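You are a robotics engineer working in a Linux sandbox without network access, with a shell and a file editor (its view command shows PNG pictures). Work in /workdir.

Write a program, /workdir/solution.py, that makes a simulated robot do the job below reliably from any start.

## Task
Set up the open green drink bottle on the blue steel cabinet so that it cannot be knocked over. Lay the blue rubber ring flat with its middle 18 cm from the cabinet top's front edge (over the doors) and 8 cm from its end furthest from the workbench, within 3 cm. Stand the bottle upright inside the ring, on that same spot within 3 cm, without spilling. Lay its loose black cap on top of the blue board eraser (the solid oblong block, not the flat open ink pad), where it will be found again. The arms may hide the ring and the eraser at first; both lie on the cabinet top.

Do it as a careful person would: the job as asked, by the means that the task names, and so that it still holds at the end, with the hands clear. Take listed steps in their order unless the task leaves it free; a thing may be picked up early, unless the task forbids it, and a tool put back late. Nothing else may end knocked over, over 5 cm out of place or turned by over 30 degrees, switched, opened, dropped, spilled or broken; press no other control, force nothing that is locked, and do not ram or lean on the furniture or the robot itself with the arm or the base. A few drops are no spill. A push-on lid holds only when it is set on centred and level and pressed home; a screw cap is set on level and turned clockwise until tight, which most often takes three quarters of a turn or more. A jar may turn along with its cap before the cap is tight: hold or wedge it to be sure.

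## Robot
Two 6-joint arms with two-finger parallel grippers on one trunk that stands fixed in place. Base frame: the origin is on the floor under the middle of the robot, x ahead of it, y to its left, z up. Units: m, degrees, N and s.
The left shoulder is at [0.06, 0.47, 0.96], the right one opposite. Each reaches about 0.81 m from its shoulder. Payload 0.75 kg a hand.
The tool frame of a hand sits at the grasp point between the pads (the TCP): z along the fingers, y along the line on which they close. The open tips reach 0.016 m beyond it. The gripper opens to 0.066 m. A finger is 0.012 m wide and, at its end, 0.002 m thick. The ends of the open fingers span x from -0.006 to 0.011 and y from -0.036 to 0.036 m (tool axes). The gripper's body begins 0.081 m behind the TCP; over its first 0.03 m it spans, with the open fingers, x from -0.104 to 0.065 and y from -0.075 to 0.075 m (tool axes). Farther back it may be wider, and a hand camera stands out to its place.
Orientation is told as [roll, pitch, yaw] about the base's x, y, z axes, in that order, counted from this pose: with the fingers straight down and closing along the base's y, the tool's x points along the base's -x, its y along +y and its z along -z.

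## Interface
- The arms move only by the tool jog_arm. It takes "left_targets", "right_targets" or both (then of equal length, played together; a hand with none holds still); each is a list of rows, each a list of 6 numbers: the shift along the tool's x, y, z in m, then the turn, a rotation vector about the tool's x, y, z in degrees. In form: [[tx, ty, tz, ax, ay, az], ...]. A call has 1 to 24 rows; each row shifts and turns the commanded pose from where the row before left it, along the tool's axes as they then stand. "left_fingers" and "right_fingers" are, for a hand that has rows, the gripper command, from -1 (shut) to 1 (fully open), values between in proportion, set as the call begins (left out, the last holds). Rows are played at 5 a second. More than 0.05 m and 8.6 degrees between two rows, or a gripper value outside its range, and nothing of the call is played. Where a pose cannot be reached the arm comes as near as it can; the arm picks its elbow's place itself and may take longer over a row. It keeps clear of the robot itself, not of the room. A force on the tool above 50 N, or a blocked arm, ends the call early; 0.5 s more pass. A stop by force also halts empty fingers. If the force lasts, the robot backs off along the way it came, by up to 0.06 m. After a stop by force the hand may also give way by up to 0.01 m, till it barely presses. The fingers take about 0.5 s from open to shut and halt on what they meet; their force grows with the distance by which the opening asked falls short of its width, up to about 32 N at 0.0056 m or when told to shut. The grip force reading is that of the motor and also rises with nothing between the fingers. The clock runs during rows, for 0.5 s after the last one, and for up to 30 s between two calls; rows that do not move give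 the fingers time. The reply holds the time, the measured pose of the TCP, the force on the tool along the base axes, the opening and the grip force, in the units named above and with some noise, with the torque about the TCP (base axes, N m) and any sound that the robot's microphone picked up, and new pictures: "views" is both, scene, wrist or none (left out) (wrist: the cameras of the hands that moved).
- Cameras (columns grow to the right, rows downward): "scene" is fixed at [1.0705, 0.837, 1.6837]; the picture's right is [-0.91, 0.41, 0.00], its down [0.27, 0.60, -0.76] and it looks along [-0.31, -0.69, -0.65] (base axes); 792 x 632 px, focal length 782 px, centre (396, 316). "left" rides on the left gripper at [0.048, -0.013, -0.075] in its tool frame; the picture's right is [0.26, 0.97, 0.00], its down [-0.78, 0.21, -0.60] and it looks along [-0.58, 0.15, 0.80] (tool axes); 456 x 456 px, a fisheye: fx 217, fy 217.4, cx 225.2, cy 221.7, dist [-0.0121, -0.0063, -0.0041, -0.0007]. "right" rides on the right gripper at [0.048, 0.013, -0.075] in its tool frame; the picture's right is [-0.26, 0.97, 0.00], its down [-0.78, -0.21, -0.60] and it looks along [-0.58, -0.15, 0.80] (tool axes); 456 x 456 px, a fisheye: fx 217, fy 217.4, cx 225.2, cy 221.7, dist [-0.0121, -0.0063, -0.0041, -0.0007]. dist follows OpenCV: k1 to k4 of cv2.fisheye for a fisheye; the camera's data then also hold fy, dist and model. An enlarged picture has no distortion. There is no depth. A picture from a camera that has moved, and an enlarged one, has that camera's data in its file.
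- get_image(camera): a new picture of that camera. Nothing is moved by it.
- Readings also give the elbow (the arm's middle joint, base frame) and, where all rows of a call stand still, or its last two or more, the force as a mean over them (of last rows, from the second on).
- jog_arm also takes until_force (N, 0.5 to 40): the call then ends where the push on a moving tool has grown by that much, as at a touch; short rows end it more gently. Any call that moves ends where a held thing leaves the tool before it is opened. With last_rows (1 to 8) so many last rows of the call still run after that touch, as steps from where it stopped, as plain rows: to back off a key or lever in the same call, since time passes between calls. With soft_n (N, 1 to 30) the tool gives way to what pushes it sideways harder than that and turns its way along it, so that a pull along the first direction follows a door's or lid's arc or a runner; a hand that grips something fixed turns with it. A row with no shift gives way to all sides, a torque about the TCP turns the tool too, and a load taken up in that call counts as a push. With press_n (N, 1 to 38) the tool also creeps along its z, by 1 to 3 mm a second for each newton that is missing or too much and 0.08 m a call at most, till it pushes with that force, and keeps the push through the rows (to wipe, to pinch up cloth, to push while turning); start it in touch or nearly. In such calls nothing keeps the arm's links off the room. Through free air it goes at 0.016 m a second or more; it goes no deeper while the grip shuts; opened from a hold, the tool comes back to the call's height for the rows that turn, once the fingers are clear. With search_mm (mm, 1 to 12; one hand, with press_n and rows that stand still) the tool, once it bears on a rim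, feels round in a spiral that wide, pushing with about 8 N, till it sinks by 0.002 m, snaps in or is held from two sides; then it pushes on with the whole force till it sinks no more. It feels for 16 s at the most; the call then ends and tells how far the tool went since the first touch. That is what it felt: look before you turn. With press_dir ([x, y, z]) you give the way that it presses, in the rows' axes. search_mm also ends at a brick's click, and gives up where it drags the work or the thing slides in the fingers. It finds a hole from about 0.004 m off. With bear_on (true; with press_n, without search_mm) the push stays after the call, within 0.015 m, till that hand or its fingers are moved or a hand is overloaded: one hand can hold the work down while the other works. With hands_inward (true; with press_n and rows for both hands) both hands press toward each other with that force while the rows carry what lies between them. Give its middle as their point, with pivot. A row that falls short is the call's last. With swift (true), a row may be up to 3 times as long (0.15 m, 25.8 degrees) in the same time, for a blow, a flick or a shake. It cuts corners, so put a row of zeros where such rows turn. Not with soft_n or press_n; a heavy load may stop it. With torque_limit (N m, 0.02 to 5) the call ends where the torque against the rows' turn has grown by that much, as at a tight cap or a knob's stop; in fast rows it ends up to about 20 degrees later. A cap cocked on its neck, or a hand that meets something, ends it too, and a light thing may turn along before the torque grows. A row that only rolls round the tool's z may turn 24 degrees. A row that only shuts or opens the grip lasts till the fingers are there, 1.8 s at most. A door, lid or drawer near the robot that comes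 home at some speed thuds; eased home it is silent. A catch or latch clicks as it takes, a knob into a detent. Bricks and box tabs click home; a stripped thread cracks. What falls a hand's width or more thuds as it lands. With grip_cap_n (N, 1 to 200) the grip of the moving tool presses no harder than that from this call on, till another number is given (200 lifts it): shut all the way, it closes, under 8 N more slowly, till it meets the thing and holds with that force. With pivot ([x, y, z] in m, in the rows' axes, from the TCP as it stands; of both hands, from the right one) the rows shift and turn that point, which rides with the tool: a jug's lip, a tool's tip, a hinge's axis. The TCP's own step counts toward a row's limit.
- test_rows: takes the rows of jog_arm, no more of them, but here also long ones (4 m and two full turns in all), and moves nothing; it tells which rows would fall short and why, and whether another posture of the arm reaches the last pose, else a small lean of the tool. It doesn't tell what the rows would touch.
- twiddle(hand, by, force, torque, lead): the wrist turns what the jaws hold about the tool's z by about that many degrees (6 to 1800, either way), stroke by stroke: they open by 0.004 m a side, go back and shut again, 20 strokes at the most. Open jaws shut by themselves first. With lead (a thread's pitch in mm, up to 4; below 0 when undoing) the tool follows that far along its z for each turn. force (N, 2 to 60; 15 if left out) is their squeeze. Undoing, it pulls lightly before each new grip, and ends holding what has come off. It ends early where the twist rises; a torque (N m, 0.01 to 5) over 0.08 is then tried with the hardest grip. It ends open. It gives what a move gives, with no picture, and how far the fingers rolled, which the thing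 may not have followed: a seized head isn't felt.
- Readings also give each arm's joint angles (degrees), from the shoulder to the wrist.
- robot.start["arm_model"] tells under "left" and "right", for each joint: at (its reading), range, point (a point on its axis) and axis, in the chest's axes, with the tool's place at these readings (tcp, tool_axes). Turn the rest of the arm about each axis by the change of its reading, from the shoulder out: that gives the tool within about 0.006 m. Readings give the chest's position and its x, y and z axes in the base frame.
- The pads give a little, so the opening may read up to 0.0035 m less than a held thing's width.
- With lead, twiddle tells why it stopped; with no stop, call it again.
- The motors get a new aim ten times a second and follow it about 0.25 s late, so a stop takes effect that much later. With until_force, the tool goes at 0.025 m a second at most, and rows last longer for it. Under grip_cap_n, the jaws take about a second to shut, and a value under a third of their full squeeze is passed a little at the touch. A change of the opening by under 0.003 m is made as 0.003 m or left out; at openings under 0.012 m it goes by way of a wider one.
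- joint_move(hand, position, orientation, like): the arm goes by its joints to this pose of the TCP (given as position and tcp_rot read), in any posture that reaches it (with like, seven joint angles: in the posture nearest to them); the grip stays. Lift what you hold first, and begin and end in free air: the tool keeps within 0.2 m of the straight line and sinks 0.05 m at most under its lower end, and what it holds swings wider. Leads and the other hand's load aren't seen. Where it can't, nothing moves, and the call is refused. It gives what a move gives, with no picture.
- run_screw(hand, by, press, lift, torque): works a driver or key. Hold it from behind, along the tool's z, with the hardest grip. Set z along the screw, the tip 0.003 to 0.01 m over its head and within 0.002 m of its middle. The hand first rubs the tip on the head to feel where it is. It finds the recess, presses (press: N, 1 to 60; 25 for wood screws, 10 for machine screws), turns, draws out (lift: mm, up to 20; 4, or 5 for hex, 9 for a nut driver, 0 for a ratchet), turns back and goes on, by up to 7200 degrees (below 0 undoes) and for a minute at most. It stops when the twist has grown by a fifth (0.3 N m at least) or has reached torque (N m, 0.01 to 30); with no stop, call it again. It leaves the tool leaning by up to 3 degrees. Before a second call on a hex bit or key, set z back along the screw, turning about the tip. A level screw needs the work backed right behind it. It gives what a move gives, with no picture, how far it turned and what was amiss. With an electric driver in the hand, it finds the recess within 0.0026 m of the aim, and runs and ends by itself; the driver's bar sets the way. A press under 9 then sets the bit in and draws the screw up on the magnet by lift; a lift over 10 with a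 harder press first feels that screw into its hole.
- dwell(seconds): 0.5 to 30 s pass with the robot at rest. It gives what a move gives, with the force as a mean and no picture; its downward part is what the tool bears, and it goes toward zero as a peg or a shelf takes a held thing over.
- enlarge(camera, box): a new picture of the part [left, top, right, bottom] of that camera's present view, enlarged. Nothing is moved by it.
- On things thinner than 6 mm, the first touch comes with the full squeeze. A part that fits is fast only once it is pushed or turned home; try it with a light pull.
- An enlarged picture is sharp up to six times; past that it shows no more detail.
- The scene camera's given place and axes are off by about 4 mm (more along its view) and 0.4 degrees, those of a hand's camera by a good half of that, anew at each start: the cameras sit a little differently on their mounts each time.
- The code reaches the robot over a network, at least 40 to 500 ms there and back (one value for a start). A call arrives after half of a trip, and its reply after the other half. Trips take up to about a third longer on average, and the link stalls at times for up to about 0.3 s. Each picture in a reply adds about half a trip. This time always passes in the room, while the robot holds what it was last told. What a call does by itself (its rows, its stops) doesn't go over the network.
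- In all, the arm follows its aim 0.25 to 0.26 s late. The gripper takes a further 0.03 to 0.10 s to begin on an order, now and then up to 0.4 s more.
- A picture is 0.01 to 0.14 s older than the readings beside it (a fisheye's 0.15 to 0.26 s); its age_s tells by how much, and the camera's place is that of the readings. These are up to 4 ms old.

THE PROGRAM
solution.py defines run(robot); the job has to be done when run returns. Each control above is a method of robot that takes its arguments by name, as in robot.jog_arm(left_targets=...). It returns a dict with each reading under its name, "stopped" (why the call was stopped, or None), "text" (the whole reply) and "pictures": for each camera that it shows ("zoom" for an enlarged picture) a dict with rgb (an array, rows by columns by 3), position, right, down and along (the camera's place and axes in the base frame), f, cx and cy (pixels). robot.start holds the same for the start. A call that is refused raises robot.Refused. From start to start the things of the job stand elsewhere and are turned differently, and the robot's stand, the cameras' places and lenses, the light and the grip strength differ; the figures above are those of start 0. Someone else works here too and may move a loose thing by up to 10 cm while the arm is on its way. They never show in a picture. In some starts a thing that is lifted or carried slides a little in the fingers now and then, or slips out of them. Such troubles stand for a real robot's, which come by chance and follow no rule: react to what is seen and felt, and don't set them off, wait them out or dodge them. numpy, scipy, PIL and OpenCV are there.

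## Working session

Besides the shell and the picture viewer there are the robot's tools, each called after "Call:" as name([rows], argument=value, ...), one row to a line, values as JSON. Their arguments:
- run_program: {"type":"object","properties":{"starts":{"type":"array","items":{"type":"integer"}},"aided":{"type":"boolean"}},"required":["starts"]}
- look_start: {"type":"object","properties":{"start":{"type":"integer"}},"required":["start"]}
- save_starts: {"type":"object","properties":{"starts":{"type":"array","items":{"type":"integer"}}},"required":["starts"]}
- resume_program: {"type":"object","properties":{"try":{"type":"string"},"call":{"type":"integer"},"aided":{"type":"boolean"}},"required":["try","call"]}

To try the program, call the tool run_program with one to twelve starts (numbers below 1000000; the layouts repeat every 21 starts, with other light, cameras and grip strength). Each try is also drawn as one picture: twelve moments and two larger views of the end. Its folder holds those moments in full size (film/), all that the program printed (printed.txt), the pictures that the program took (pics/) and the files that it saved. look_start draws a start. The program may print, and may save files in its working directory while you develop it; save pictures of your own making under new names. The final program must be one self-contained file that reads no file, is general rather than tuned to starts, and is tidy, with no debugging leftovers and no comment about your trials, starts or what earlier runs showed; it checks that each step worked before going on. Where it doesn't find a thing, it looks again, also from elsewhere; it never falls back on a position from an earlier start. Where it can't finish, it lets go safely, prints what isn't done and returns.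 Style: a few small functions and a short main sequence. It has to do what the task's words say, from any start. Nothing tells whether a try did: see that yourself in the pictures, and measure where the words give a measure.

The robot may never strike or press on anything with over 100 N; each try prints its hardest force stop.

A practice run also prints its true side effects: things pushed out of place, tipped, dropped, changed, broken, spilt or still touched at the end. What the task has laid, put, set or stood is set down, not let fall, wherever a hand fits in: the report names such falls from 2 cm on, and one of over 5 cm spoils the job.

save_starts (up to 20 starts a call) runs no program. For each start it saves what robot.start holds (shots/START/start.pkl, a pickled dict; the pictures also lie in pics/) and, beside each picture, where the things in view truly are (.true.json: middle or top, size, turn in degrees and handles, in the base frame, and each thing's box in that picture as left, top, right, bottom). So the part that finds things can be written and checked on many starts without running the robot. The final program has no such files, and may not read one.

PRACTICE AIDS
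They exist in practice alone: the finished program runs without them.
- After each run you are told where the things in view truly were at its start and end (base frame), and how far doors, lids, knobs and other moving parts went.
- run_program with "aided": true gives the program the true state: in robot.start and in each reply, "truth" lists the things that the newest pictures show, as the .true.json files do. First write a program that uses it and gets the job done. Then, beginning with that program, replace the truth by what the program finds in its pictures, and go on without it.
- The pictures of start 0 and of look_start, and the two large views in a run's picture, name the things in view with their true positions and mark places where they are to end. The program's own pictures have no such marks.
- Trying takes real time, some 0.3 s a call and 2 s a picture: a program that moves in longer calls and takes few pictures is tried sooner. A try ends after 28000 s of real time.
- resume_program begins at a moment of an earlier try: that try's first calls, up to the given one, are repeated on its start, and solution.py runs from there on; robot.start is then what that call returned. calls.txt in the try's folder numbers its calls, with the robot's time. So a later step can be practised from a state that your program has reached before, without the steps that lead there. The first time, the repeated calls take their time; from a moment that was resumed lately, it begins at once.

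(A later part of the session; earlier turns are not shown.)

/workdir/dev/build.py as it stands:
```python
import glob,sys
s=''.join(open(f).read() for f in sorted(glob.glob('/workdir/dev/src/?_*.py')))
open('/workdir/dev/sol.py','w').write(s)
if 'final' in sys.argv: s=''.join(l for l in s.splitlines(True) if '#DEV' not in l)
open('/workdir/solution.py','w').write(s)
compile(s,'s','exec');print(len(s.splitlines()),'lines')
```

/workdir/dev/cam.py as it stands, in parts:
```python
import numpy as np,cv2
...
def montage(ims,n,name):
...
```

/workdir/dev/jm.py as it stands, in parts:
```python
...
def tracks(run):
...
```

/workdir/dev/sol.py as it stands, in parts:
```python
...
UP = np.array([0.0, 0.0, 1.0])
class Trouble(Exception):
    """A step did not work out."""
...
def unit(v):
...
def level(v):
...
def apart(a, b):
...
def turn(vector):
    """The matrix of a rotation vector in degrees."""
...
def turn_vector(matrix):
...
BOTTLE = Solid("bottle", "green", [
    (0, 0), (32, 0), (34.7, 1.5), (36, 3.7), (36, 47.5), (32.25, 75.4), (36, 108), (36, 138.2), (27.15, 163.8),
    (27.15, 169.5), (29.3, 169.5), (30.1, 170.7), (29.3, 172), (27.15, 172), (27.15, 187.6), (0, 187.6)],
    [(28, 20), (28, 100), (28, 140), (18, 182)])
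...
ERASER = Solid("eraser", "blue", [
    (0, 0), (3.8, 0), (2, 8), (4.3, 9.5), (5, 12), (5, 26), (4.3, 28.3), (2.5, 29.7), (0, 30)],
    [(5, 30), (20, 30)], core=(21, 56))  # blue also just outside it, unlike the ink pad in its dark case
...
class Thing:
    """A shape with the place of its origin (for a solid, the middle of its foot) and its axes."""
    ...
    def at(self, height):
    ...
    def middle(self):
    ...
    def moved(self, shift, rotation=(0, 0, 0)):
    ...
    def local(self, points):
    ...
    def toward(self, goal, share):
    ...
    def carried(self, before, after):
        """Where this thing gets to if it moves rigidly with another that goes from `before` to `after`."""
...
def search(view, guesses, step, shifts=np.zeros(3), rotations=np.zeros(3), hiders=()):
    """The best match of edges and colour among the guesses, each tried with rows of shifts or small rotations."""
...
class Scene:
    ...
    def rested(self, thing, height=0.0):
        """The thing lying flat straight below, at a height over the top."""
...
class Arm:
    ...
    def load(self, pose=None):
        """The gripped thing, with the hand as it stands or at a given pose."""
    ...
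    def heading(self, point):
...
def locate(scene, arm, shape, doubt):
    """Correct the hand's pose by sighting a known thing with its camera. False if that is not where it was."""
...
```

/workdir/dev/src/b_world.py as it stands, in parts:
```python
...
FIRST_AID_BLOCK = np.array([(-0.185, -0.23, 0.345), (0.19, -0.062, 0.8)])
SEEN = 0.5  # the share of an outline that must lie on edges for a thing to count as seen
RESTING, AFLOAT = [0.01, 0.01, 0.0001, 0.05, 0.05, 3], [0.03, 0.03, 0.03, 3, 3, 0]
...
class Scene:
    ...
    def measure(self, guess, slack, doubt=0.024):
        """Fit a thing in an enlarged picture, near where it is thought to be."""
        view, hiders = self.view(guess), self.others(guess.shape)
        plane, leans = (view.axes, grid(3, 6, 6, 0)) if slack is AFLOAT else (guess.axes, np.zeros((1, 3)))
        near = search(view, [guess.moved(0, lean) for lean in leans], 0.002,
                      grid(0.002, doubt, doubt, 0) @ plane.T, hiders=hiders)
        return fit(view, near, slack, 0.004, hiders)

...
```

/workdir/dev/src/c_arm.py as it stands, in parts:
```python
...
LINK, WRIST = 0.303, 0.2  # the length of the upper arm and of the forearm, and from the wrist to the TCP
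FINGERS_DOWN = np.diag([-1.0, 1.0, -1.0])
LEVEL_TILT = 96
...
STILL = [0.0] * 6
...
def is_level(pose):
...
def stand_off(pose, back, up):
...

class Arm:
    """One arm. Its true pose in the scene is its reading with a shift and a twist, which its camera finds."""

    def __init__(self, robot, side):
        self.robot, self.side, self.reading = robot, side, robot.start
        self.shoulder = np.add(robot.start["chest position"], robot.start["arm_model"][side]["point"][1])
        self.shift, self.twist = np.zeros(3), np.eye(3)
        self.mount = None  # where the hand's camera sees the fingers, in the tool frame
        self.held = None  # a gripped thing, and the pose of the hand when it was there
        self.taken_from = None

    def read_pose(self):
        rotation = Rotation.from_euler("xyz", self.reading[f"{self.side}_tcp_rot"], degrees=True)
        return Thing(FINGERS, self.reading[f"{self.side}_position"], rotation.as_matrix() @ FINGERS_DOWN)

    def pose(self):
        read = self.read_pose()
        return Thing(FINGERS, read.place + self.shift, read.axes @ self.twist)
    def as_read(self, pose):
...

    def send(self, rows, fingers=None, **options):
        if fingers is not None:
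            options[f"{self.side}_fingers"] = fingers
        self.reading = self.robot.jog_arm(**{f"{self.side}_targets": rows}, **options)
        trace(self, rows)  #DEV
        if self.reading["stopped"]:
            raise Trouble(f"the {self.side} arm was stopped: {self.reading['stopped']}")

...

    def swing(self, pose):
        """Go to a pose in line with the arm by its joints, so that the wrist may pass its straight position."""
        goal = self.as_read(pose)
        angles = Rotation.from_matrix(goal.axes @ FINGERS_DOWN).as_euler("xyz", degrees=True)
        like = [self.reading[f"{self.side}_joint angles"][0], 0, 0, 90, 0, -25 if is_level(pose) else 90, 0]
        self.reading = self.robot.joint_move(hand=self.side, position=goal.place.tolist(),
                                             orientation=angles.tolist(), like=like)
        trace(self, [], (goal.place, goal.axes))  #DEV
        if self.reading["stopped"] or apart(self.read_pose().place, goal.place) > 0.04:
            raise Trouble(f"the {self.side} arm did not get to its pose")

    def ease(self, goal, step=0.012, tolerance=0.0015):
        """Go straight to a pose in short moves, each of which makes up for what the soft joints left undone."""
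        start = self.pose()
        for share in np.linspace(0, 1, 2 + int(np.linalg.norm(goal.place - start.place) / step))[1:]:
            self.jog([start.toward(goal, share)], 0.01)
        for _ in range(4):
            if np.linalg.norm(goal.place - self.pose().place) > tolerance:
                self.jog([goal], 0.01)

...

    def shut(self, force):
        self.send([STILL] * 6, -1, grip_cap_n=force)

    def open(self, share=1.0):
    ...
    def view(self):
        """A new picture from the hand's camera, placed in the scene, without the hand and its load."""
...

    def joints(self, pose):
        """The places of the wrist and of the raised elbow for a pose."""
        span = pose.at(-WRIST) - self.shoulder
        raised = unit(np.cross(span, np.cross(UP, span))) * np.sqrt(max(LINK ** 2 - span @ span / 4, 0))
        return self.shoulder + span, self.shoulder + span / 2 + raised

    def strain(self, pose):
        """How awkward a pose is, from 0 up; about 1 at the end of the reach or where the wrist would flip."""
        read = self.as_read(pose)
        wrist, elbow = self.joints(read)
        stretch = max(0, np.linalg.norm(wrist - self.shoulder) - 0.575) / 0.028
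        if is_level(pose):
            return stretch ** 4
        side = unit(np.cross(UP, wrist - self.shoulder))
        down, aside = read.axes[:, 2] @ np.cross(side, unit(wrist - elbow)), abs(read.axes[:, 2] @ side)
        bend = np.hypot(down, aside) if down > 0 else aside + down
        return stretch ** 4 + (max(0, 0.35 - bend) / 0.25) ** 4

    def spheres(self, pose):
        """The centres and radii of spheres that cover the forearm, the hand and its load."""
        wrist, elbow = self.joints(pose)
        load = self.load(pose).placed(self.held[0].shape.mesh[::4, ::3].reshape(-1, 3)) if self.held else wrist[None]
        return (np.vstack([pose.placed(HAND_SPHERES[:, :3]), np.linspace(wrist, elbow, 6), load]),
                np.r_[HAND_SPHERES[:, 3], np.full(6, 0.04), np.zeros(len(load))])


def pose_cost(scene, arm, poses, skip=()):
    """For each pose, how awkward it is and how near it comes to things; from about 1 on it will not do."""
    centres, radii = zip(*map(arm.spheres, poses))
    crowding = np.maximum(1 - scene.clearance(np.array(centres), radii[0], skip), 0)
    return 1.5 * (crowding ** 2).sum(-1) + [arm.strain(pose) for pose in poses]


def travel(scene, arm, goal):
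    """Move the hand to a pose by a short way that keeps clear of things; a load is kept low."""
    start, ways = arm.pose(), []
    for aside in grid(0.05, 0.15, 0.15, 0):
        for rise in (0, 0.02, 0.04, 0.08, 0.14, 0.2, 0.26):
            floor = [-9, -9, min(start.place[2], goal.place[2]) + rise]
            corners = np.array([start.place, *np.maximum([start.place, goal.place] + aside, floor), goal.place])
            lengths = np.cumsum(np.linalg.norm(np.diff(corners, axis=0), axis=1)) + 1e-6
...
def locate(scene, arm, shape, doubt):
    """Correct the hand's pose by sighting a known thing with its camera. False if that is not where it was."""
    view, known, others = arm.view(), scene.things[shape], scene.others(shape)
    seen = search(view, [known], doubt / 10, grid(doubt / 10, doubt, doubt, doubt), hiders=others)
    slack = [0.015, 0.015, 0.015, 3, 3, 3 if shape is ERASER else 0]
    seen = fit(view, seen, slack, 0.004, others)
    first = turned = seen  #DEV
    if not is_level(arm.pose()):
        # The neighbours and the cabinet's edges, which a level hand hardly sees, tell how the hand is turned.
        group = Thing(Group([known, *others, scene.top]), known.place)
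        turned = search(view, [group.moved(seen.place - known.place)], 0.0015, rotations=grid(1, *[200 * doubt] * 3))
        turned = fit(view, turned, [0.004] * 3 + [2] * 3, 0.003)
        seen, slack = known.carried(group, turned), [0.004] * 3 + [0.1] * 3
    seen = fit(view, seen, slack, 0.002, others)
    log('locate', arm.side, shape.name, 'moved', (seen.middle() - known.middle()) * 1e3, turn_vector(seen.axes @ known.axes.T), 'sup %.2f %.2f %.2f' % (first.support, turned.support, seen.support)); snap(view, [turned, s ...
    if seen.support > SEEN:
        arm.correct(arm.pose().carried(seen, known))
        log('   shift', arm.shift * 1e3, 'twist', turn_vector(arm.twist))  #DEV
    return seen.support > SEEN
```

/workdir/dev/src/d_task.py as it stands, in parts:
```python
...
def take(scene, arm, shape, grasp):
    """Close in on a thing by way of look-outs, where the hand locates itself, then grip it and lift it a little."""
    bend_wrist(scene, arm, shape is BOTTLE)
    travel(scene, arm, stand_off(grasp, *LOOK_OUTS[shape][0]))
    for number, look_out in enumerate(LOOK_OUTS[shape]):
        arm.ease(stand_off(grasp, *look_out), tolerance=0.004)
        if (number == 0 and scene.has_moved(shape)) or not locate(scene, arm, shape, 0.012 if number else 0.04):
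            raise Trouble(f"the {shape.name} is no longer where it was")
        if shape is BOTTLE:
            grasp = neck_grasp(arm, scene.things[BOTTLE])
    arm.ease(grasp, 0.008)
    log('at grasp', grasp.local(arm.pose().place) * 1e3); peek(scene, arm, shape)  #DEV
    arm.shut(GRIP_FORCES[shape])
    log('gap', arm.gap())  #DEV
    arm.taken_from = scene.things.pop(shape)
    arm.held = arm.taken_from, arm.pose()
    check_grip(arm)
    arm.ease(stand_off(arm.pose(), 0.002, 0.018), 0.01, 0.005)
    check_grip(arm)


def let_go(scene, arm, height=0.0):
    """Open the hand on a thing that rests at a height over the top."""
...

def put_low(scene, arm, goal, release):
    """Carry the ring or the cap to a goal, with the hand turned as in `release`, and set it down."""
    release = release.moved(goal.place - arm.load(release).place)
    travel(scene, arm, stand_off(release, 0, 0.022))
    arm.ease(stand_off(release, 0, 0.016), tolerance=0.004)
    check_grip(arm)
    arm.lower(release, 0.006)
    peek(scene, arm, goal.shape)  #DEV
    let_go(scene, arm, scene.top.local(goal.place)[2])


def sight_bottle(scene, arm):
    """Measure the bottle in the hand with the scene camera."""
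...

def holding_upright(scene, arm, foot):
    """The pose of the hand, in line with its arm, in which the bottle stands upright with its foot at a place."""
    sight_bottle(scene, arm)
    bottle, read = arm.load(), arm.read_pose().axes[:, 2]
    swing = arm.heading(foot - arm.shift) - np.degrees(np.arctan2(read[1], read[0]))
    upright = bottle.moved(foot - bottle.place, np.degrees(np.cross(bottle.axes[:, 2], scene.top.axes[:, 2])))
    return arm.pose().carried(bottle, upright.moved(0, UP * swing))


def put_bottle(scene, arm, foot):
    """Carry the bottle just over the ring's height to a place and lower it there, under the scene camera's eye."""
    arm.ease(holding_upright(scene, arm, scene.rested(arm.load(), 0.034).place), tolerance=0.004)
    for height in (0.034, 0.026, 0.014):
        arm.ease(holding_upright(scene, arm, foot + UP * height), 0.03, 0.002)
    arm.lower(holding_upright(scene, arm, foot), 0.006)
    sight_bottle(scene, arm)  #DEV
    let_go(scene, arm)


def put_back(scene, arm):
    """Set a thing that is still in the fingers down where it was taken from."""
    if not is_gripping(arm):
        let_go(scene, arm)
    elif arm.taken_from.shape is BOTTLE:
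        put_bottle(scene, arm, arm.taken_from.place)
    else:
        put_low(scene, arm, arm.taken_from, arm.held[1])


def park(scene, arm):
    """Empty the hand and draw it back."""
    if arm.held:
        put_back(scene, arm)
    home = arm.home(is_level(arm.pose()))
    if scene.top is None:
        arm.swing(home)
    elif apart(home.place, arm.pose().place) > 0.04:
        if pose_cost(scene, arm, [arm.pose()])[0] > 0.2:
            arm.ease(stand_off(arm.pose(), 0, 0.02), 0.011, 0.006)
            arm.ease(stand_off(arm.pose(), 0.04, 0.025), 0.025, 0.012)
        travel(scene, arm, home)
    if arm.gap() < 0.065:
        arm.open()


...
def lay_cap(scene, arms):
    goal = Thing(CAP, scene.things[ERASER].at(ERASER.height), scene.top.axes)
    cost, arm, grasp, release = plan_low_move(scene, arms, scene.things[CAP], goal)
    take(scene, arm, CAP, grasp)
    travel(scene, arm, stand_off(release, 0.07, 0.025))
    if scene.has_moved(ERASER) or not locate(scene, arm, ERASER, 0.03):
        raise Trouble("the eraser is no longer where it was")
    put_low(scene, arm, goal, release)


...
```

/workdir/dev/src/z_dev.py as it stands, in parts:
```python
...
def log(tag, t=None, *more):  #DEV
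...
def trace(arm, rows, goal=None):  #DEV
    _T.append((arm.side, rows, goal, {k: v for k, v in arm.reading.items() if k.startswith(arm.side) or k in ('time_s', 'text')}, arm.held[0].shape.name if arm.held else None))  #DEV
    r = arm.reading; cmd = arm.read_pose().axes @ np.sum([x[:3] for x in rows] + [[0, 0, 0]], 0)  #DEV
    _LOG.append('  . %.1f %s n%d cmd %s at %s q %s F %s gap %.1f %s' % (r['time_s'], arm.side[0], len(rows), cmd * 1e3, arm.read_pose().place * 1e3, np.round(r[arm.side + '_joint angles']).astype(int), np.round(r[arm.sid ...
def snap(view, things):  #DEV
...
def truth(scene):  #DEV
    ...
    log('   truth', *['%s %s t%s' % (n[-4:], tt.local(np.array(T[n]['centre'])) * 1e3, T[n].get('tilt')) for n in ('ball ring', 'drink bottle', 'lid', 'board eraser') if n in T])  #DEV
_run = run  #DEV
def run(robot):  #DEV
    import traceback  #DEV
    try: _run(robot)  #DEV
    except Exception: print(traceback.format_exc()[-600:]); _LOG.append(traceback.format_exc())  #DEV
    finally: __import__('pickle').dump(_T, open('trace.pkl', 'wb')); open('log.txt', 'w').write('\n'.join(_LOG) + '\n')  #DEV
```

```bash
cd /workdir/dev && python3 - <<'EOF'
s=open('src/c_arm.py').read()
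s=s.replace('''class Arm:
''','''def way_through(start, poses, pace):
    """Poses along straight lines from a start through the given ones, at most `pace` metres apart."""
    way = []
    for last, goal in zip([start, *poses], poses):
        length = max(apart(goal.place, last.place), np.linalg.norm(turn_vector(goal.axes @ last.axes.T)) / 200)
        way += [last.toward(goal, share) for share in np.linspace(0, 1, 2 + int(length / pace))[1:]]
    return way


class Arm:
''')
s=s.replace('''        self.taken_from = None
''','''        self.taken_from = None
        self.restart(self.read_pose())

    def restart(self, aim):
        """Begin anew from a commanded pose."""
        self.aim = self.target = aim
        self.raising, self.sag = np.zeros(2), np.zeros(3)
''')
a=s.index("    def send(");b=s.index("    def swing(")
s=s[:a]+'''    def joints(self, pose):
        """The places of the wrist and of the raised elbow for a pose."""
        span = pose.at(-WRIST) - self.shoulder
        raised = unit(np.cross(span, np.cross(UP, span))) * np.sqrt(max(LINK ** 2 - span @ span / 4, 0))
        return self.shoulder + span, self.shoulder + span / 2 + raised

    def lifts(self, pose):
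        """The angles by which the shoulder and the elbow are turned upward for a pose."""
        span = pose.at(-WRIST) - self.shoulder
        fold = np.arccos(min(np.linalg.norm(span) / (2 * LINK), 1))
        return np.degrees([np.arcsin(unit(span)[2]) + fold, -2 * fold])

    def with_lead(self, pose):
        """The command for a pose: friction holds back the elbow and the shoulder while they raise the arm."""
        wrist, elbow = self.joints(pose)
        axis = unit(np.cross(wrist - self.shoulder, UP))
        leads = self.raising * [SHOULDER_LAG * np.linalg.norm(level(pose.at(-WRIST / 2) - self.shoulder)), ELBOW_LAG]
        for centre, lead in ((elbow, leads[1]), (self.shoulder, leads[0])):
            pose = pose.carried(Thing(None, centre), Thing(None, centre, turn(axis * lead)))
        return pose

    def send(self, rows, fingers=None, **options):
        if fingers is not None:
            options[f"{self.side}_fingers"] = fingers
        self.reading = self.robot.jog_arm(**{f"{self.side}_targets": rows}, **options)
        trace(self, rows)  #DEV
        if self.reading["stopped"]:
            self.restart(self.read_pose())
            raise Trouble(f"the {self.side} arm was stopped: {self.reading['stopped']}")

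    def jog(self, poses, pace):
        """Move through poses in straight lines, by at most `pace` metres a row."""
        aims = []
        for pose in way_through(self.target, [self.as_read(pose).moved(self.sag) for pose in poses], pace):
            before = self.raising
            self.raising = np.clip(before + (self.lifts(pose) - self.lifts(self.target)) / 0.2, 0, 1)
            if np.abs(self.raising - before).max() > 0.3:
                aims.append(self.with_lead(self.target))
            aims.append(self.with_lead(pose))
            self.target = pose
        way = [self.aim, *way_through(self.aim, aims, 0.04)]
        rows = [np.r_[a.local(b.place), turn_vector(a.axes.T @ b.axes)].tolist() for a, b in zip(way, way[1:])]
        self.aim = way[-1]
        for first in range(0, len(rows), 23):
            self.send(rows[first:first + 23] + [STILL])

'''+s[b:]
s=s.replace('''        if self.reading["stopped"] or apart(self.read_pose().place, goal.place) > 0.04:
            raise Trouble(f"the {self.side} arm did not get to its pose")
''','''        arrived = not self.reading["stopped"] and apart(self.read_pose().place, goal.place) < 0.04
        self.restart(goal if arrived else self.read_pose())
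        if not arrived:
            raise Trouble(f"the {self.side} arm did not get to its pose")
''')
a=s.index("    def ease(");b=s.index("    def shut(")
s=s[:a]+'''    def ease(self, goal, tolerance, stride=0.02):
        """Go slowly and straight to a pose, and make up for the sag that the readings show after each stride."""
        way = way_through(self.pose(), [goal], stride)
        for number, pose in enumerate(way + [goal] * 3, 1):
            self.jog([pose], 0.008)
            miss = pose.place - self.pose().place
            self.sag = np.clip(self.sag + 0.6 * miss, -0.018, 0.018)
            if number >= len(way) and np.linalg.norm(miss) < tolerance:
                break

    def lower(self, goal):
        """Go down to a pose and a little beyond it, which the soft joints turn into a light touch."""
        self.ease(goal.moved(UP * 0.008), 0.003)
        self.jog([goal.moved(UP * -0.006)], 0.002)

'''+s[b:]
a=s.rindex("    def joints(");b=s.index("    def strain(")
s=s[:a]+s[b:]
s=s.replace("FINGERS_DOWN = np","SHOULDER_LAG, ELBOW_LAG = 4.4, 0.7  # in degrees; the shoulder's is for each metre of reach\nFINGERS_DOWN = np")
s=s.replace("    seen = search(view, [known], doubt / 10","    keep('locate', view, scene, shape, doubt, is_level(arm.pose()))  #DEV\n    seen = search(view, [known], doubt / 10")
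open('src/c_arm.py','w').write(s)

s=open('src/d_task.py').read()
for x,y in [("arm.ease(stand_off(grasp, *look_out), tolerance=0.004)","arm.ease(stand_off(grasp, *look_out), 0.004, 0.03)"),
("arm.ease(grasp, 0.008)","arm.ease(grasp, 0.002, 0.015)"),
("arm.ease(stand_off(arm.pose(), 0.002, 0.018), 0.01, 0.005)","arm.ease(stand_off(arm.pose(), 0, 0.02), 0.005, 0.03)"),
("    arm.ease(stand_off(release, 0, 0.016), tolerance=0.004)\n",""),
("arm.lower(release, 0.006)","arm.lower(release)"),
("0.034).place), tolerance=0.004)","0.034).place), 0.003)"),
("foot + UP * height), 0.03, 0.002)","foot + UP * height), 0.002, 0.06)"),
("foot), 0.006)","foot))"),
("""            arm.ease(stand_off(arm.pose(), 0, 0.02), 0.011, 0.006)
            arm.ease(stand_off(arm.pose(), 0.04, 0.025), 0.025, 0.012)
""","""            arm.jog([stand_off(arm.pose(), 0.004, 0.02), stand_off(arm.pose(), 0.04, 0.045)], 0.008)
"""),
("        travel(scene, arm, home)\n","        travel(scene, arm, home)\n        arm.swing(home)\n")]:
    assert x in s,x; s=s.replace(x,y)
open('src/d_task.py','w').write(s)

s=open('src/b_world.py').read()
s=s.replace("        plane, leans =","        keep('measure', view, self, guess.shape, guess.place, guess.axes, slack is AFLOAT, doubt)  #DEV\n        plane, leans =")
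s=s.replace("SEEN = 0.5 ","SEEN = 0.4 ")
open('src/b_world.py','w').write(s)
s=open('src/z_dev.py').read()
s=s.replace("_run = run","""_K = []  #DEV
def keep(kind, view, scene, shape, *more):  #DEV
    if kind == 'locate' or shape is not BOTTLE: _K.append((kind, dict(view.data, rgb=cv2.imencode('.png', view.data['rgb'])[1]), view.eye, view.axes, cv2.imencode('.png', view.valid.astype(np.uint8))[1], {t.shape.name: (t.place, t.axes) for t in [scene.top, *scene.things.values()]}, shape.name, more))  #DEV
_run = run""")
s=s.replace("finally: ","finally: __import__('pickle').dump(_K, open('keep.pkl', 'wb')); ")
s=s.replace("n%d cmd %s at %s q %s F %s gap","n%d miss %s at %s q %s F %s gap").replace("cmd = arm.read_pose().axes @ np.sum([x[:3] for x in rows] + [[0, 0, 0]], 0)","cmd = arm.read_pose().place - arm.target.place + arm.sag")
open('src/z_dev.py','w').write(s)
EOF
python3 build.py; df -h /workdir | tail -1; du -sh /workdir/runs
```

```text
991 lines
/dev/vda        252G  2.5G   79G   4% /
727M	/workdir/runs
```

Call:
run_program(starts=[4,5,7,8], aided=true)

```text
start 4: the program ran to its end; ended at 155 s after 130 calls; force stops 0; side effects: none; picture: runs/011_start4/film.png
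truly, at the start (base frame, m): ball ring middle [0.645, -0.146, 0.907], turned 136.0 degrees; steel cabinet top top [0.796, 0.093, 0.896], turned -139.0 degrees; drink bottle middle [0.429, 0.012, 0.99], turned -167.0 degrees; lid middle [0.518, 0.092, 0.904], turned 131.0 degrees; board eraser middle [0.691, 0.047, 0.911], turned 72.0 degrees
truly, at the end (base frame, m): ball ring middle [0.554, -0.065, 0.907], turned 150.0 degrees; steel cabinet top top [0.796, 0.093, 0.896], turned -139.0 degrees; drink bottle middle [0.553, -0.066, 0.99], turned -180.0 degrees; lid middle [0.693, 0.045, 0.934], turned 121.0 degrees; board eraser middle [0.69, 0.048, 0.911], turned 72.0 degrees
Done.

start 5: the program ran to its end; ended at 157 s after 138 calls; force stops 0; side effects: none; picture: runs/011_start5/film.png
truly, at the start (base frame, m): ball ring middle [0.623, -0.053, 0.913], turned -118.0 degrees; steel cabinet top top [0.719, 0.231, 0.902], turned -129.0 degrees; drink bottle middle [0.368, 0.087, 0.996], turned -80.0 degrees; lid middle [0.446, 0.18, 0.91], turned 141.0 degrees; board eraser middle [0.632, 0.172, 0.917], turned -91.0 degrees
truly, at the end (base frame, m): ball ring middle [0.506, 0.032, 0.913], turned -85.0 degrees; steel cabinet top top [0.719, 0.231, 0.902], turned -129.0 degrees; drink bottle middle [0.503, 0.031, 0.996], turned -96.0 degrees; lid middle [0.643, 0.168, 0.94], turned 150.0 degrees; board eraser middle [0.635, 0.173, 0.917], turned -91.0 degrees
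Done.

start 7: the program ran to its end; ended at 175 s after 143 calls; force stops 0; side effects: none; picture: runs/011_start7/film.png
truly, at the start (base frame, m): ball ring middle [0.628, -0.092, 0.911], turned -131.0 degrees; steel cabinet top top [0.813, 0.154, 0.9], turned -139.0 degrees; drink bottle middle [0.456, 0.085, 0.994], turned 117.0 degrees; lid middle [0.535, 0.154, 0.908], turned 131.0 degrees; board eraser middle [0.682, 0.088, 0.915], turned 97.0 degrees
truly, at the end (base frame, m): ball ring middle [0.57, -0.004, 0.911], turned -122.0 degrees; steel cabinet top top [0.813, 0.154, 0.9], turned -139.0 degrees; drink bottle middle [0.569, -0.004, 0.994], turned 105.0 degrees; lid middle [0.685, 0.085, 0.938], turned 113.0 degrees; board eraser middle [0.684, 0.086, 0.915], turned 97.0 degrees
truly, parts that move: right steel cabinet door turns from 0 (shut) to 105 (open) degrees: 0 at the start, 0 to 0 on the way, 0 at the end
Done.

start 8: the program ran to its end; ended at 186 s after 141 calls; force stops 0; side effects: none; picture: runs/011_start8/film.png
truly, at the start (base frame, m): ball ring middle [0.641, -0.095, 0.909], turned 130.0 degrees; steel cabinet top top [0.813, 0.166, 0.899], turned -140.0 degrees; drink bottle middle [0.462, 0.097, 0.992], turned -173.0 degrees; lid middle [0.536, 0.169, 0.906], turned 130.0 degrees; board eraser middle [0.695, 0.077, 0.913], turned -119.0 degrees
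truly, at the end (base frame, m): ball ring middle [0.565, 0.011, 0.909], turned 136.0 degrees; steel cabinet top top [0.813, 0.166, 0.899], turned -140.0 degrees; drink bottle middle [0.564, 0.007, 0.992], turned 176.0 degrees; lid middle [0.693, 0.07, 0.936], turned 94.0 degrees; board eraser middle [0.694, 0.075, 0.913], turned -120.0 degrees
Done.
```

```bash
cd /workdir/dev && python3 rep.py 011; cat > miss.py <<'EOF'
import sys,re
o=[]
for l in open(f'/workdir/runs/{sys.argv[1]}/log.txt'):
    m=re.match(r'  \. \S+ (\w) n(\d+) miss \[(.*?)\]',l)
    if m:
        v=[float(x) for x in m[3].split()];o.append('%.0f/%.0f'%((v[0]**2+v[1]**2)**.5,v[2]) if m[2]!='0' else 'sw')
    elif l.split() and l.split()[0] in('travel','locate','gap','held','plan','truth'):o.append({'travel':'T','locate':'L','gap':'GRIP','held':'h','plan':'\nplan','truth':'*'}[l.split()[0]])
print(' '.join(o))
EOF
python3 miss.py 011_start4; python3 miss.py 011_start8; grep -E "^held|truth" ../runs/011_start8/log.txt | sed -E 's/ +/ /g; s/ lid .*//; s/bottle \[[^]]*\]//' | sed -n 5,18p
```

```text
4 | B72 C70 E77 G71 R79 b92 c10 e65 h87 r75 | plan r0.01 l0.64 | worst 0.84 | gap 22 52 58 | sh 17 tw 3.5 | lean 2.2
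5 | B81 C88 E97 G53 R77 b65 c19 e51 h77 r64 | plan r0.02 l0.00 | worst 0.00 | gap 20 51 58 | sh 27 tw 4.7 | lean 1.5
7 | B69 C79 E98 G69 R82 b91 c10 e54 h86 r80 | plan r0.00 l0.50 | worst 0.16 | gap 21 52 59 | sh 19 tw 4.2 | lean 1.4
8 | B85 C85 E65 G35 R78 b80 c24 e26 h77 r69 | plan r0.01 l1.19 | worst 0.65 | gap 22 52 59 | sh 27 tw 3.1 | lean 1.6
sw sw * 
plan T 2/-4 2/-4 0/-1 L 1/-2 1/-2 L 1/-2 1/-1 * 1/1 GRIP 2/-1 T 1/0 1/2 1/6 * 2/5 2/2 T 1/4 sw 1/-2 * T 1/-0 sw T 2/-3 2/-3 L 1/-2 3/-1 L 0/1 0/-1 L 0/-0 1/-1 * 1/-0 GRIP 0/-11 1/-4 h * 1/-1 h * 1/2 0/-1 1/1 h * 1/-0 h * 1/0 h * 1/-0 1/6 h * 1/6 1/10 T 1/12 sw * 
plan T 1/-2 1/-2 L 1/-1 2/-0 L 0/-1 0/-2 0/-0 * 1/0 GRIP 1/-1 T 1/-3 L T 1/-4 1/-3 0/8 * 0/9 1/-1 T 48/-12 2/7 sw *
sw sw * 
plan T 23/3 1/-7 1/-7 1/-6 0/-2 L 2/2 L 1/1 1/0 1/-0 * 2/2 GRIP 1/-9 0/-5 1/1 T 3/4 5/9 7/4 7/3 6/-0 0/5 * 5/2 13/3 T 13/5 sw 4/-6 * T 1/-0 sw T 2/-4 2/-4 1/1 L 3/-2 1/-1 L 0/-0 0/-2 L 1/-0 2/-1 * 1/-1 GRIP 2/-12 1/-4 h * 1/-1 h * 1/-4 1/1 1/-1 h * 1/2 h * 1/1 h * 2/1 1/7 h * 1/8 2/12 T 4/17 sw * 
plan T 3/-1 3/-1 L 0/-1 2/-2 L 1/-0 1/-1 1/0 * 1/0 GRIP 0/0 T 1/-2 L T 2/-5 1/-4 2/-0 1/9 * 0/0 3/1 T 78/-19 2/4 sw *
 truth ring [-289.6 40.7 10. ] t0 ttle [-313.2 172.8 93. ] t0
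held  lean 1.4 sup 0.78 sc 0.47 vs expected [-0.1 1. 0.1] top [-316.3 173.5 15.8]
 truth ring [-289.6 40.7 10. ] t0 ttle [-314.6 172.6 109. ] t2
held  lean 1.4 sup 0.81 sc 0.50 vs expected [-0.2 0.2 0.4] top [-321.7 172.5 33.7]
 truth ring [-289.6 40.7 10. ] t0 ttle [-319.4 170.1 127. ] t2
held  lean 1.6 sup 0.81 sc 0.51 vs expected [-1.2 -0.9 0.1] top [-297.8 42.2 33. ]
 truth ring [-289.6 40.7 10. ] t0 ttle [-294.6 40.9 126. ] t2
held  lean 1.5 sup 0.80 sc 0.52 vs expected [0.3 0. 0.6] top [-295.3 41.2 28.6]
 truth ring [-289.6 40.7 10. ] t0 ttle [-292.4 40.4 121. ] t2
held  lean 1.4 sup 0.79 sc 0.50 vs expected [ 0.2 -0.2 -0.5] top [-294.9 39.6 14.2]
 truth ring [-289.6 40.7 10. ] t0 ttle [-292.3 39. 107. ] t2
held  lean 0.6 sup 0.77 sc 0.50 vs expected [-0. -0.2 -0.3] top [-293.2 40.1 1. ]
 truth ring [-289.6 40.7 10. ] t0 ttle [-290.9 39.1 94. ] t1
 truth ring [-289.6 40.7 10. ] t0 ttle [-292.9 38.3 93. ] t0
```

```bash
cd /workdir/dev && python3 - <<'EOF'
from jm import *
rec=tracks('011_start8')['right']
for r in rec[:27]:print(r[4],(r[6].place-r[5].place)*1e3,r[0]-r[1],r[2].round())
EOF
grep -E "^(plan|locate|   shift)" ../runs/011_start8/log.txt | tail -7;  grep -E "^(plan|locate|   shift)" ../runs/011_start5/log.txt | tail -4
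python3 - <<'EOF'
import cv2
from cam import montage
montage([cv2.resize(cv2.imread('/workdir/runs/%s/snap%02d.jpg'%x),(600,600),interpolation=cv2.INTER_CUBIC)[:420] for x in [('010_start7',1),('011_start8',16),('011_start5',16),('009_start5',16)]],2,'a.png')
EOF
```

```text
3.1 [ 2.   3.6 -6. ] [ 0.  -1.3  0.2  0.1 -0.2 -0.6] [ 65. -16.  89.  -0.  98.   0.]
18.6 [ -3.3  -0.7 -11.3] [-0.1 -0.5 -0.7 -0.3 -0.3  0.4] [ 33.  31.  71. -14.  40.  20.]
19.9 [ -3.3  -0.8 -12.2] [-0.1 -0.5 -0.8 -0.2 -0.2  0.6] [ 32.  35.  67. -16.  39.  23.]
21.0 [ -3.3  -0.8 -12.1] [-0.1 -0.5 -0.8 -0.2 -0.2  0.6] [ 32.  35.  67. -16.  39.  23.]
22.2 [ -3.4  -0.2 -26.1] [-0.1 -1.5 -1.3 -0.   0.5 -0.1] [ 32.  35.  67. -16.  39.  23.]
23.5 [ -2.6   0.3 -37.5] [-0.1 -2.6 -1.1 -0.2  0.3  0. ] [ 32.  35.  66. -15.  40.  23.]
26.9 [ -1.5  -2.  -12. ] [ 0.1 -0.6 -0.7 -0.2  0.  -0. ] [ 32.  42.  58. -16.  42.  22.]
29.1 [ -3.1  -1.6 -12.1] [-0.1 -0.4 -1.1  0.2  0.1 -0.4] [ 32.  43.  57. -16.  42.  22.]
30.4 [ -3.5  -0.3 -12. ] [-0.2 -0.6 -0.7 -0.  -0.3 -0.2] [ 32.  44.  56. -16.  40.  22.]
31.7 [ -3.8  -0.3 -12.3] [-0.1 -0.8 -0.  -0.4 -1.1  0.2] [ 32.  46.  55. -16.  40.  21.]
35.7 [ -2.    0.7 -10.7] [-0.1 -0.8 -0.1 -0.2 -0.2  0.1] [ 32.  46.  55. -16.  39.  21.]
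37.4 [ -4.2  -0.8 -42.1] [-0.1 -2.7 -1.5  0.1  0.4  0. ] [ 32.  46.  53. -15.  43.  19.]
38.5 [ -4.   -0.8 -42.2] [-0.2 -2.6 -1.8  0.4  0.7 -0.2] [ 32.  46.  52. -15.  44.  19.]
39.5 [ -3.2  -0.5 -41.4] [-0.1 -2.8 -1.1  0.1  0.1  0. ] [ 32.  46.  51. -15.  45.  19.]
43.4 [ -1.8  -3.3 -15.9] [ 0.  -0.7 -0.9  0.5 -0.3 -0.2] [40. 48. 45. -3. 46.  2.]
44.9 [ 2.  -3.2 -6.5] [ 0.3 -0.4 -0.2  0.1  0.1 -0.2] [40. 48. 47. -3. 43.  2.]
46.0 [ 5.2 -6.4 -6.1] [ 0.7 -0.5 -0.1 -0.2  0.1 -0.3] [40. 48. 48. -3. 42.  2.]
47.0 [ 8.  -9.9 -8.7] [ 1.1 -0.8  0.2 -0.3 -0.2 -0.2] [40. 48. 48. -4. 42.  3.]
48.1 [ 10.5 -12.5  -6. ] [ 1.3 -0.5 -0.1  0.2  0.2 -0.5] [40. 48. 49. -4. 41.  4.]
50.6 [  8.7 -10.8  -0.6] [ 1.1  0.1 -0.2 -0.   0.1 -0.8] [40. 49. 50. -5. 39.  5.]
52.9 [ 4.8 -7.4 -3.5] [ 0.8 -0.  -0.5 -0.3  0.2  0.4] [41. 49. 50. -5. 39.  4.]
56.2 [  0.3  -1.4 -32.7] [ 0.1 -2.5 -0.6 -0.   0.1  0. ] [43. 36. 64. -7. 38.  7.]
61.7 [  1.4   1.8 -10.9] [-0.  -1.  -1.1  0.2  0.1  0. ] [ 68. -16.  87.  -1.  99.   2.]
62.6 [ 1.3  3.4 -5.2] [-0.3 -1.2  0.1  0.4 -0.2 -0.3] [ 65. -16.  89.  -0.  98.   0.]
64.5 [ 1.5  3.8 -5.5] [-0.2 -1.2  0.1  0.2 -0.1 -0.3] [ 65. -16.  89.  -0.  98.   0.]
69.0 [ 0.1 -1.  -4.3] [-0.  -0.2 -0.5  0.2 -0.2 -0.1] [ 65.   5.  65.  -0. 100.   0.]
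72.4 [  2.2   4.5 -10.1] [-0.2 -1.3  0.1 -0.8 -0.5  0.8] [ 65. -24. 138.   0. -28.  -0.]
plan cap left 1.19 [57.  20.2  0. ] [ 57.  -15.1  29.2]
locate left cap moved [-3.3  0.6 13.5] [ 0.7 -0.5  2. ] sup 0.86 0.71 0.90
   shift [  4.1   1.9 -13.2] twist [2.1 0.3 0.4]
locate left cap moved [ 0.1 -0.6  1.4] [-0.1 -0.6  0.2] sup 0.89 0.79 0.85
   shift [  4.3   2.6 -14.1] twist [2.3 0.9 0.6]
locate left eraser moved [ -3.7   0.7 -10.4] [ 0.9 -1.4 -3.5] sup 0.61 0.35 0.65
   shift [ 6.5  0.1 -3.4] twist [ 0.2  1.3 -2.8]
locate left cap moved [-0.6 -1.1  1.1] [-0.3  0.  -0.4] sup 0.87 0.71 0.88
   shift [-1.3  6.2 -8. ] twist [ 0.8  0.6 -0.8]
locate left eraser moved [ 5.7 -5.  -8.4] [-2.1  0.4 -1.3] sup 0.97 0.53 0.97
   shift [-8.2  7.1  1.3] twist [-1.6  1.2 -0.9]
```

View /workdir/dev/a.png

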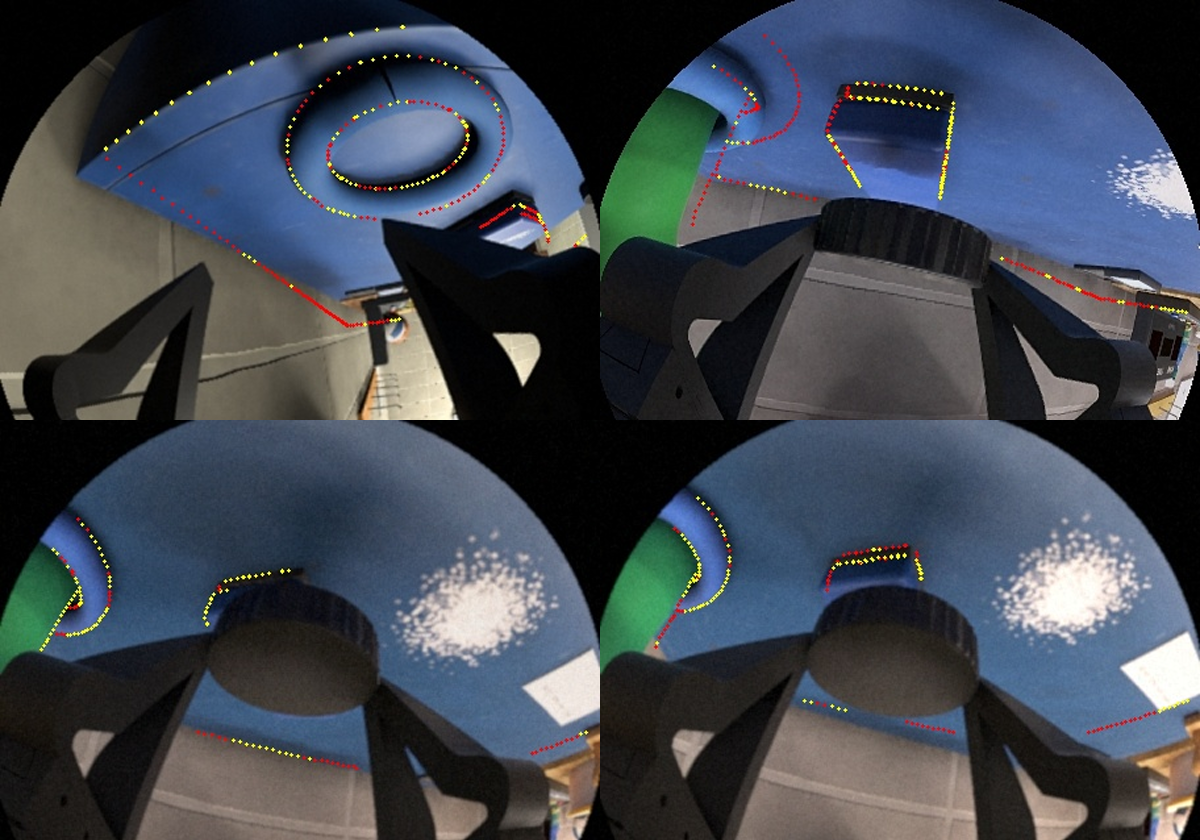

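```bash
cd /workdir/dev && python3 - <<'EOF'
s=open('src/d_task.py').read()
s=s.replace("""    travel(scene, arm, stand_off(release, 0.07, 0.025))
""","""    travel(scene, arm, stand_off(release, 0.015, 0.035))
    log('believed cap', scene.top.local(arm.load().middle()) * 1e3, 'eraser', scene.top.local(scene.things[ERASER].middle()) * 1e3); truth(scene)  #DEV
""").replace("locate(scene, arm, ERASER, 0.03)","locate(scene, arm, ERASER, 0.015)")
s=s.replace("""    put_low(scene, arm, goal, release)


def unfinished""","""    log('believed2 cap', scene.top.local(arm.load().middle()) * 1e3)  #DEV
    put_low(scene, arm, goal, release)


def unfinished""")
a=s.index("def holding_upright");b=s.index("def put_back")
s=s[:a]+'''def holding_bottle(scene, arm, foot, straighten):
    """The pose of the hand, in line with its arm, that brings the bottle's foot to a place."""
    sight_bottle(scene, arm)
    bottle, read = arm.load(), arm.read_pose().axes[:, 2]
    swing = arm.heading(foot - arm.shift) - np.degrees(np.arctan2(read[1], read[0]))
    righting = np.degrees(np.cross(bottle.axes[:, 2], scene.top.axes[:, 2])) * straighten
    return arm.pose().carried(bottle, bottle.moved(foot - bottle.place, righting).moved(0, UP * swing))


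def put_bottle(scene, arm, foot):
    """Carry the bottle just over the ring's height to a place and lower it there, under the scene camera's eye."""
    arm.ease(holding_bottle(scene, arm, scene.rested(arm.load(), 0.034).place, True), 0.003)
    arm.ease(holding_bottle(scene, arm, foot + UP * 0.034, True), 0.002, 0.06)
    for height in (0.026, 0.014):
        arm.ease(holding_bottle(scene, arm, foot + UP * height, False), 0.002)
    arm.lower(holding_bottle(scene, arm, foot, False))
    sight_bottle(scene, arm)  #DEV
    let_go(scene, arm)


'''+s[b:]
open('src/d_task.py','w').write(s)
EOF
python3 build.py
```

```text
994 lines
```

Call:
run_program(starts=[10,11,12,13,14,15,16,17,18,19], aided=true)

```text
start 10: the program ran to its end; ended at 188 s after 154 calls; force stops 0; side effects: none; picture: runs/012_start10/film.png
truly, at the start (base frame, m): ball ring middle [0.647, -0.157, 0.909], turned 37.0 degrees; steel cabinet top top [0.753, 0.067, 0.899], turned -141.0 degrees; drink bottle middle [0.396, 0.008, 0.993], turned 121.0 degrees; lid middle [0.476, 0.077, 0.907], turned 129.0 degrees; board eraser middle [0.61, 0.02, 0.914], turned 10.0 degrees
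truly, at the end (base frame, m): ball ring middle [0.505, -0.09, 0.909], turned 49.0 degrees; steel cabinet top top [0.753, 0.067, 0.899], turned -141.0 degrees; drink bottle middle [0.504, -0.091, 0.993], turned 108.0 degrees; lid middle [0.613, 0.016, 0.937], turned 128.0 degrees; board eraser middle [0.613, 0.018, 0.914], turned 10.0 degrees
Trouble: the ring is no longer where it was
Done.

start 11: the program ran to its end; ended at 170 s after 150 calls; force stops 0; side effects: none; picture: runs/012_start11/film.png
truly, at the start (base frame, m): ball ring middle [0.602, -0.055, 0.902], turned 138.0 degrees; steel cabinet top top [0.738, 0.226, 0.891], turned -132.0 degrees; drink bottle middle [0.388, 0.1, 0.985], turned 82.0 degrees; lid middle [0.462, 0.193, 0.899], turned 138.0 degrees; board eraser middle [0.636, 0.18, 0.906], turned 175.0 degrees
truly, at the end (base frame, m): ball ring middle [0.517, 0.04, 0.902], turned 139.0 degrees; steel cabinet top top [0.738, 0.226, 0.891], turned -132.0 degrees; drink bottle middle [0.516, 0.037, 0.985], turned 70.0 degrees; lid middle [0.639, 0.18, 0.929], turned 147.0 degrees; board eraser middle [0.638, 0.179, 0.906], turned 175.0 degrees
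Trouble: the ring is no longer where it was
Done.

start 12: the program ran to its end; ended at 186 s after 142 calls; force stops 0; side effects: none; picture: runs/012_start12/film.png
truly, at the start (base frame, m): ball ring middle [0.677, -0.033, 0.914], turned -135.0 degrees; steel cabinet top top [0.784, 0.232, 0.903], turned -132.0 degrees; drink bottle middle [0.429, 0.099, 0.997], turned 143.0 degrees; lid middle [0.509, 0.196, 0.911], turned 138.0 degrees; board eraser middle [0.721, 0.135, 0.918], turned -16.0 degrees
truly, at the end (base frame, m): ball ring middle [0.567, 0.041, 0.914], turned -107.0 degrees; steel cabinet top top [0.784, 0.232, 0.903], turned -132.0 degrees; drink bottle middle [0.563, 0.041, 0.997], turned 132.0 degrees; lid middle [0.723, 0.136, 0.941], turned 123.0 degrees; board eraser middle [0.724, 0.135, 0.918], turned -16.0 degrees
truly, parts that move: right steel cabinet door turns from 0 (shut) to 105 (open) degrees: 0 at the start, 0 to 0 on the way, 0 at the end
Done.

start 13: the program ran to its end; ended at 288 s after 235 calls; force stops 0; side effects: none; picture: runs/012_start13/film.png
truly, at the start (base frame, m): ball ring middle [0.708, -0.141, 0.911], turned 33.0 degrees; steel cabinet top top [0.831, 0.048, 0.9], turned -141.0 degrees; drink bottle middle [0.451, -0.012, 0.994], turned -52.0 degrees; lid middle [0.553, 0.058, 0.908], turned 129.0 degrees; board eraser middle [0.714, 0.098, 0.915], turned 53.0 degrees
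truly, at the end (base frame, m): ball ring middle [0.582, -0.101, 0.911], turned 60.0 degrees; steel cabinet top top [0.831, 0.048, 0.9], turned -141.0 degrees; drink bottle middle [0.58, -0.1, 0.994], turned -68.0 degrees; lid middle [0.71, 0.097, 0.938], turned 152.0 degrees; board eraser middle [0.715, 0.097, 0.915], turned 53.0 degrees
truly, parts that move: right steel cabinet door turns from 0 (shut) to 105 (open) degrees: 0 at the start, 0 to 0 on the way, 0 at the end
Trouble: the ring is no longer where it was
Trouble: the ring is no longer where it was
Trouble: the ring is no longer where it was
Trouble: the ring is no longer where it was
Trouble: the eraser is no longer where it was
Not done: laying the cap on the eraser

start 14: the program ran to its end; ended at 169 s after 136 calls; force stops 0; side effects: none; picture: runs/012_start14/film.png
truly, at the start (base frame, m): ball ring middle [0.66, -0.113, 0.918], turned 137.0 degrees; steel cabinet top top [0.801, 0.166, 0.908], turned -133.0 degrees; drink bottle middle [0.48, 0.056, 1.002], turned 138.0 degrees; lid middle [0.524, 0.137, 0.916], turned 137.0 degrees; board eraser middle [0.697, 0.136, 0.923], turned -101.0 degrees
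truly, at the end (base frame, m): ball ring middle [0.574, -0.017, 0.918], turned 156.0 degrees; steel cabinet top top [0.801, 0.166, 0.908], turned -133.0 degrees; drink bottle middle [0.573, -0.022, 1.002], turned 122.0 degrees; lid middle [0.699, 0.136, 0.946], turned 135.0 degrees; board eraser middle [0.697, 0.136, 0.923], turned -101.0 degrees
Done.

start 15: the program ran to its end; ended at 37 s after 33 calls; force stops 0; side effects: none; picture: runs/012_start15/film.png
truly, at the start (base frame, m): ball ring middle [0.632, -0.086, 0.903], turned -50.0 degrees; steel cabinet top top [0.748, 0.205, 0.893], turned -130.0 degrees; drink bottle middle [0.394, 0.053, 0.987], turned -44.0 degrees; lid middle [0.474, 0.159, 0.901], turned 140.0 degrees; board eraser middle [0.639, 0.109, 0.908], turned -13.0 degrees
truly, at the end (base frame, m): ball ring middle [0.632, -0.086, 0.903], turned -50.0 degrees; steel cabinet top top [0.748, 0.205, 0.893], turned -130.0 degrees; drink bottle middle [0.394, 0.053, 0.987], turned -44.0 degrees; lid middle [0.474, 0.159, 0.901], turned 140.0 degrees; board eraser middle [0.639, 0.109, 0.908], turned -13.0 degrees
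Trouble: the eraser is not to be seen
Trouble: the eraser is not to be seen
Trouble: the eraser is not to be seen
Trouble: the eraser is not to be seen
Trouble: the eraser is not to be seen
Trouble: the eraser is not to be seen
Trouble: the eraser is not to be seen
Trouble: the eraser is not to be seen
Trouble: the eraser is not to be seen
Not done: laying the ring on its spot; standing the bottle in the ring; laying the cap on the eraser

start 16: the program ran to its end; ended at 306 s after 202 calls; force stops 0; side effects: none; picture: runs/012_start16/film.png
truly, at the start (base frame, m): ball ring middle [0.593, -0.026, 0.903], turned 46.0 degrees; steel cabinet top top [0.739, 0.25, 0.893], turned -131.0 degrees; drink bottle middle [0.394, 0.142, 0.986], turned -55.0 degrees; lid middle [0.463, 0.212, 0.9], turned 139.0 degrees; board eraser middle [0.686, 0.148, 0.907], turned 144.0 degrees
truly, at the end (base frame, m): ball ring middle [0.517, 0.062, 0.903], turned 61.0 degrees; steel cabinet top top [0.739, 0.25, 0.893], turned -131.0 degrees; drink bottle middle [0.515, 0.061, 0.986], turned -66.0 degrees; lid middle [0.687, 0.149, 0.93], turned 152.0 degrees; board eraser middle [0.687, 0.147, 0.907], turned 144.0 degrees
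Trouble: the right arm was stopped: stopped in row 1 (right hand): the held thing left the tool; the commanded pose is now the measured one
Trouble: the right arm was stopped: stopped in row 1 (right hand): the held thing left the tool; the commanded pose is now the measured one
Done.

start 17: the program ran to its end; ended at 396 s after 288 calls; force stops 0; side effects: none; picture: runs/012_start17/film.png
truly, at the start (base frame, m): ball ring middle [0.628, -0.063, 0.914], turned 134.0 degrees; steel cabinet top top [0.792, 0.189, 0.903], turned -136.0 degrees; drink bottle middle [0.425, 0.088, 0.997], turned -45.0 degrees; lid middle [0.514, 0.176, 0.911], turned 134.0 degrees; board eraser middle [0.646, 0.202, 0.918], turned 160.0 degrees
truly, at the end (base frame, m): ball ring middle [0.562, 0.02, 0.914], turned -174.0 degrees; steel cabinet top top [0.792, 0.189, 0.903], turned -136.0 degrees; drink bottle middle [0.563, 0.02, 0.997], turned -59.0 degrees; lid middle [0.536, 0.174, 0.911], turned 144.0 degrees; board eraser middle [0.646, 0.202, 0.918], turned 160.0 degrees
Trouble: the ring is no longer where it was
Trouble: the eraser is no longer where it was
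Trouble: the eraser is no longer where it was
Trouble: the eraser is no longer where it was
Trouble: the eraser is no longer where it was
Trouble: the eraser is no longer where it was
Not done: laying the cap on the eraser

start 18: the program ran to its end; ended at 174 s after 145 calls; force stops 0; side effects: none; picture: runs/012_start18/film.png
truly, at the start (base frame, m): ball ring middle [0.577, -0.126, 0.917], turned -42.0 degrees; steel cabinet top top [0.741, 0.161, 0.906], turned -134.0 degrees; drink bottle middle [0.411, 0.064, 1.0], turned 48.0 degrees; lid middle [0.464, 0.136, 0.914], turned 136.0 degrees; board eraser middle [0.621, 0.125, 0.921], turned 148.0 degrees
truly, at the end (base frame, m): ball ring middle [0.512, -0.018, 0.917], turned 7.0 degrees; steel cabinet top top [0.741, 0.161, 0.906], turned -134.0 degrees; drink bottle middle [0.508, -0.016, 1.0], turned 36.0 degrees; lid middle [0.628, 0.126, 0.944], turned 145.0 degrees; board eraser middle [0.624, 0.126, 0.921], turned 148.0 degrees
Trouble: the ring is no longer where it was
Done.

start 19: the program ran to its end; ended at 165 s after 141 calls; force stops 0; side effects: none; picture: runs/012_start19/film.png
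truly, at the start (base frame, m): ball ring middle [0.676, -0.084, 0.917], turned -44.0 degrees; steel cabinet top top [0.791, 0.208, 0.906], turned -130.0 degrees; drink bottle middle [0.442, 0.054, 1.0], turned -18.0 degrees; lid middle [0.517, 0.162, 0.914], turned 140.0 degrees; board eraser middle [0.721, 0.155, 0.921], turned -35.0 degrees
truly, at the end (base frame, m): ball ring middle [0.579, 0.01, 0.917], turned -18.0 degrees; steel cabinet top top [0.791, 0.208, 0.906], turned -130.0 degrees; drink bottle middle [0.578, 0.012, 1.0], turned -29.0 degrees; lid middle [0.721, 0.155, 0.944], turned 164.0 degrees; board eraser middle [0.722, 0.155, 0.921], turned -35.0 degrees
truly, parts that move: right steel cabinet door turns from 0 (shut) to 105 (open) degrees: 0 at the start, 0 to 0 on the way, 0 at the end
Done.
```

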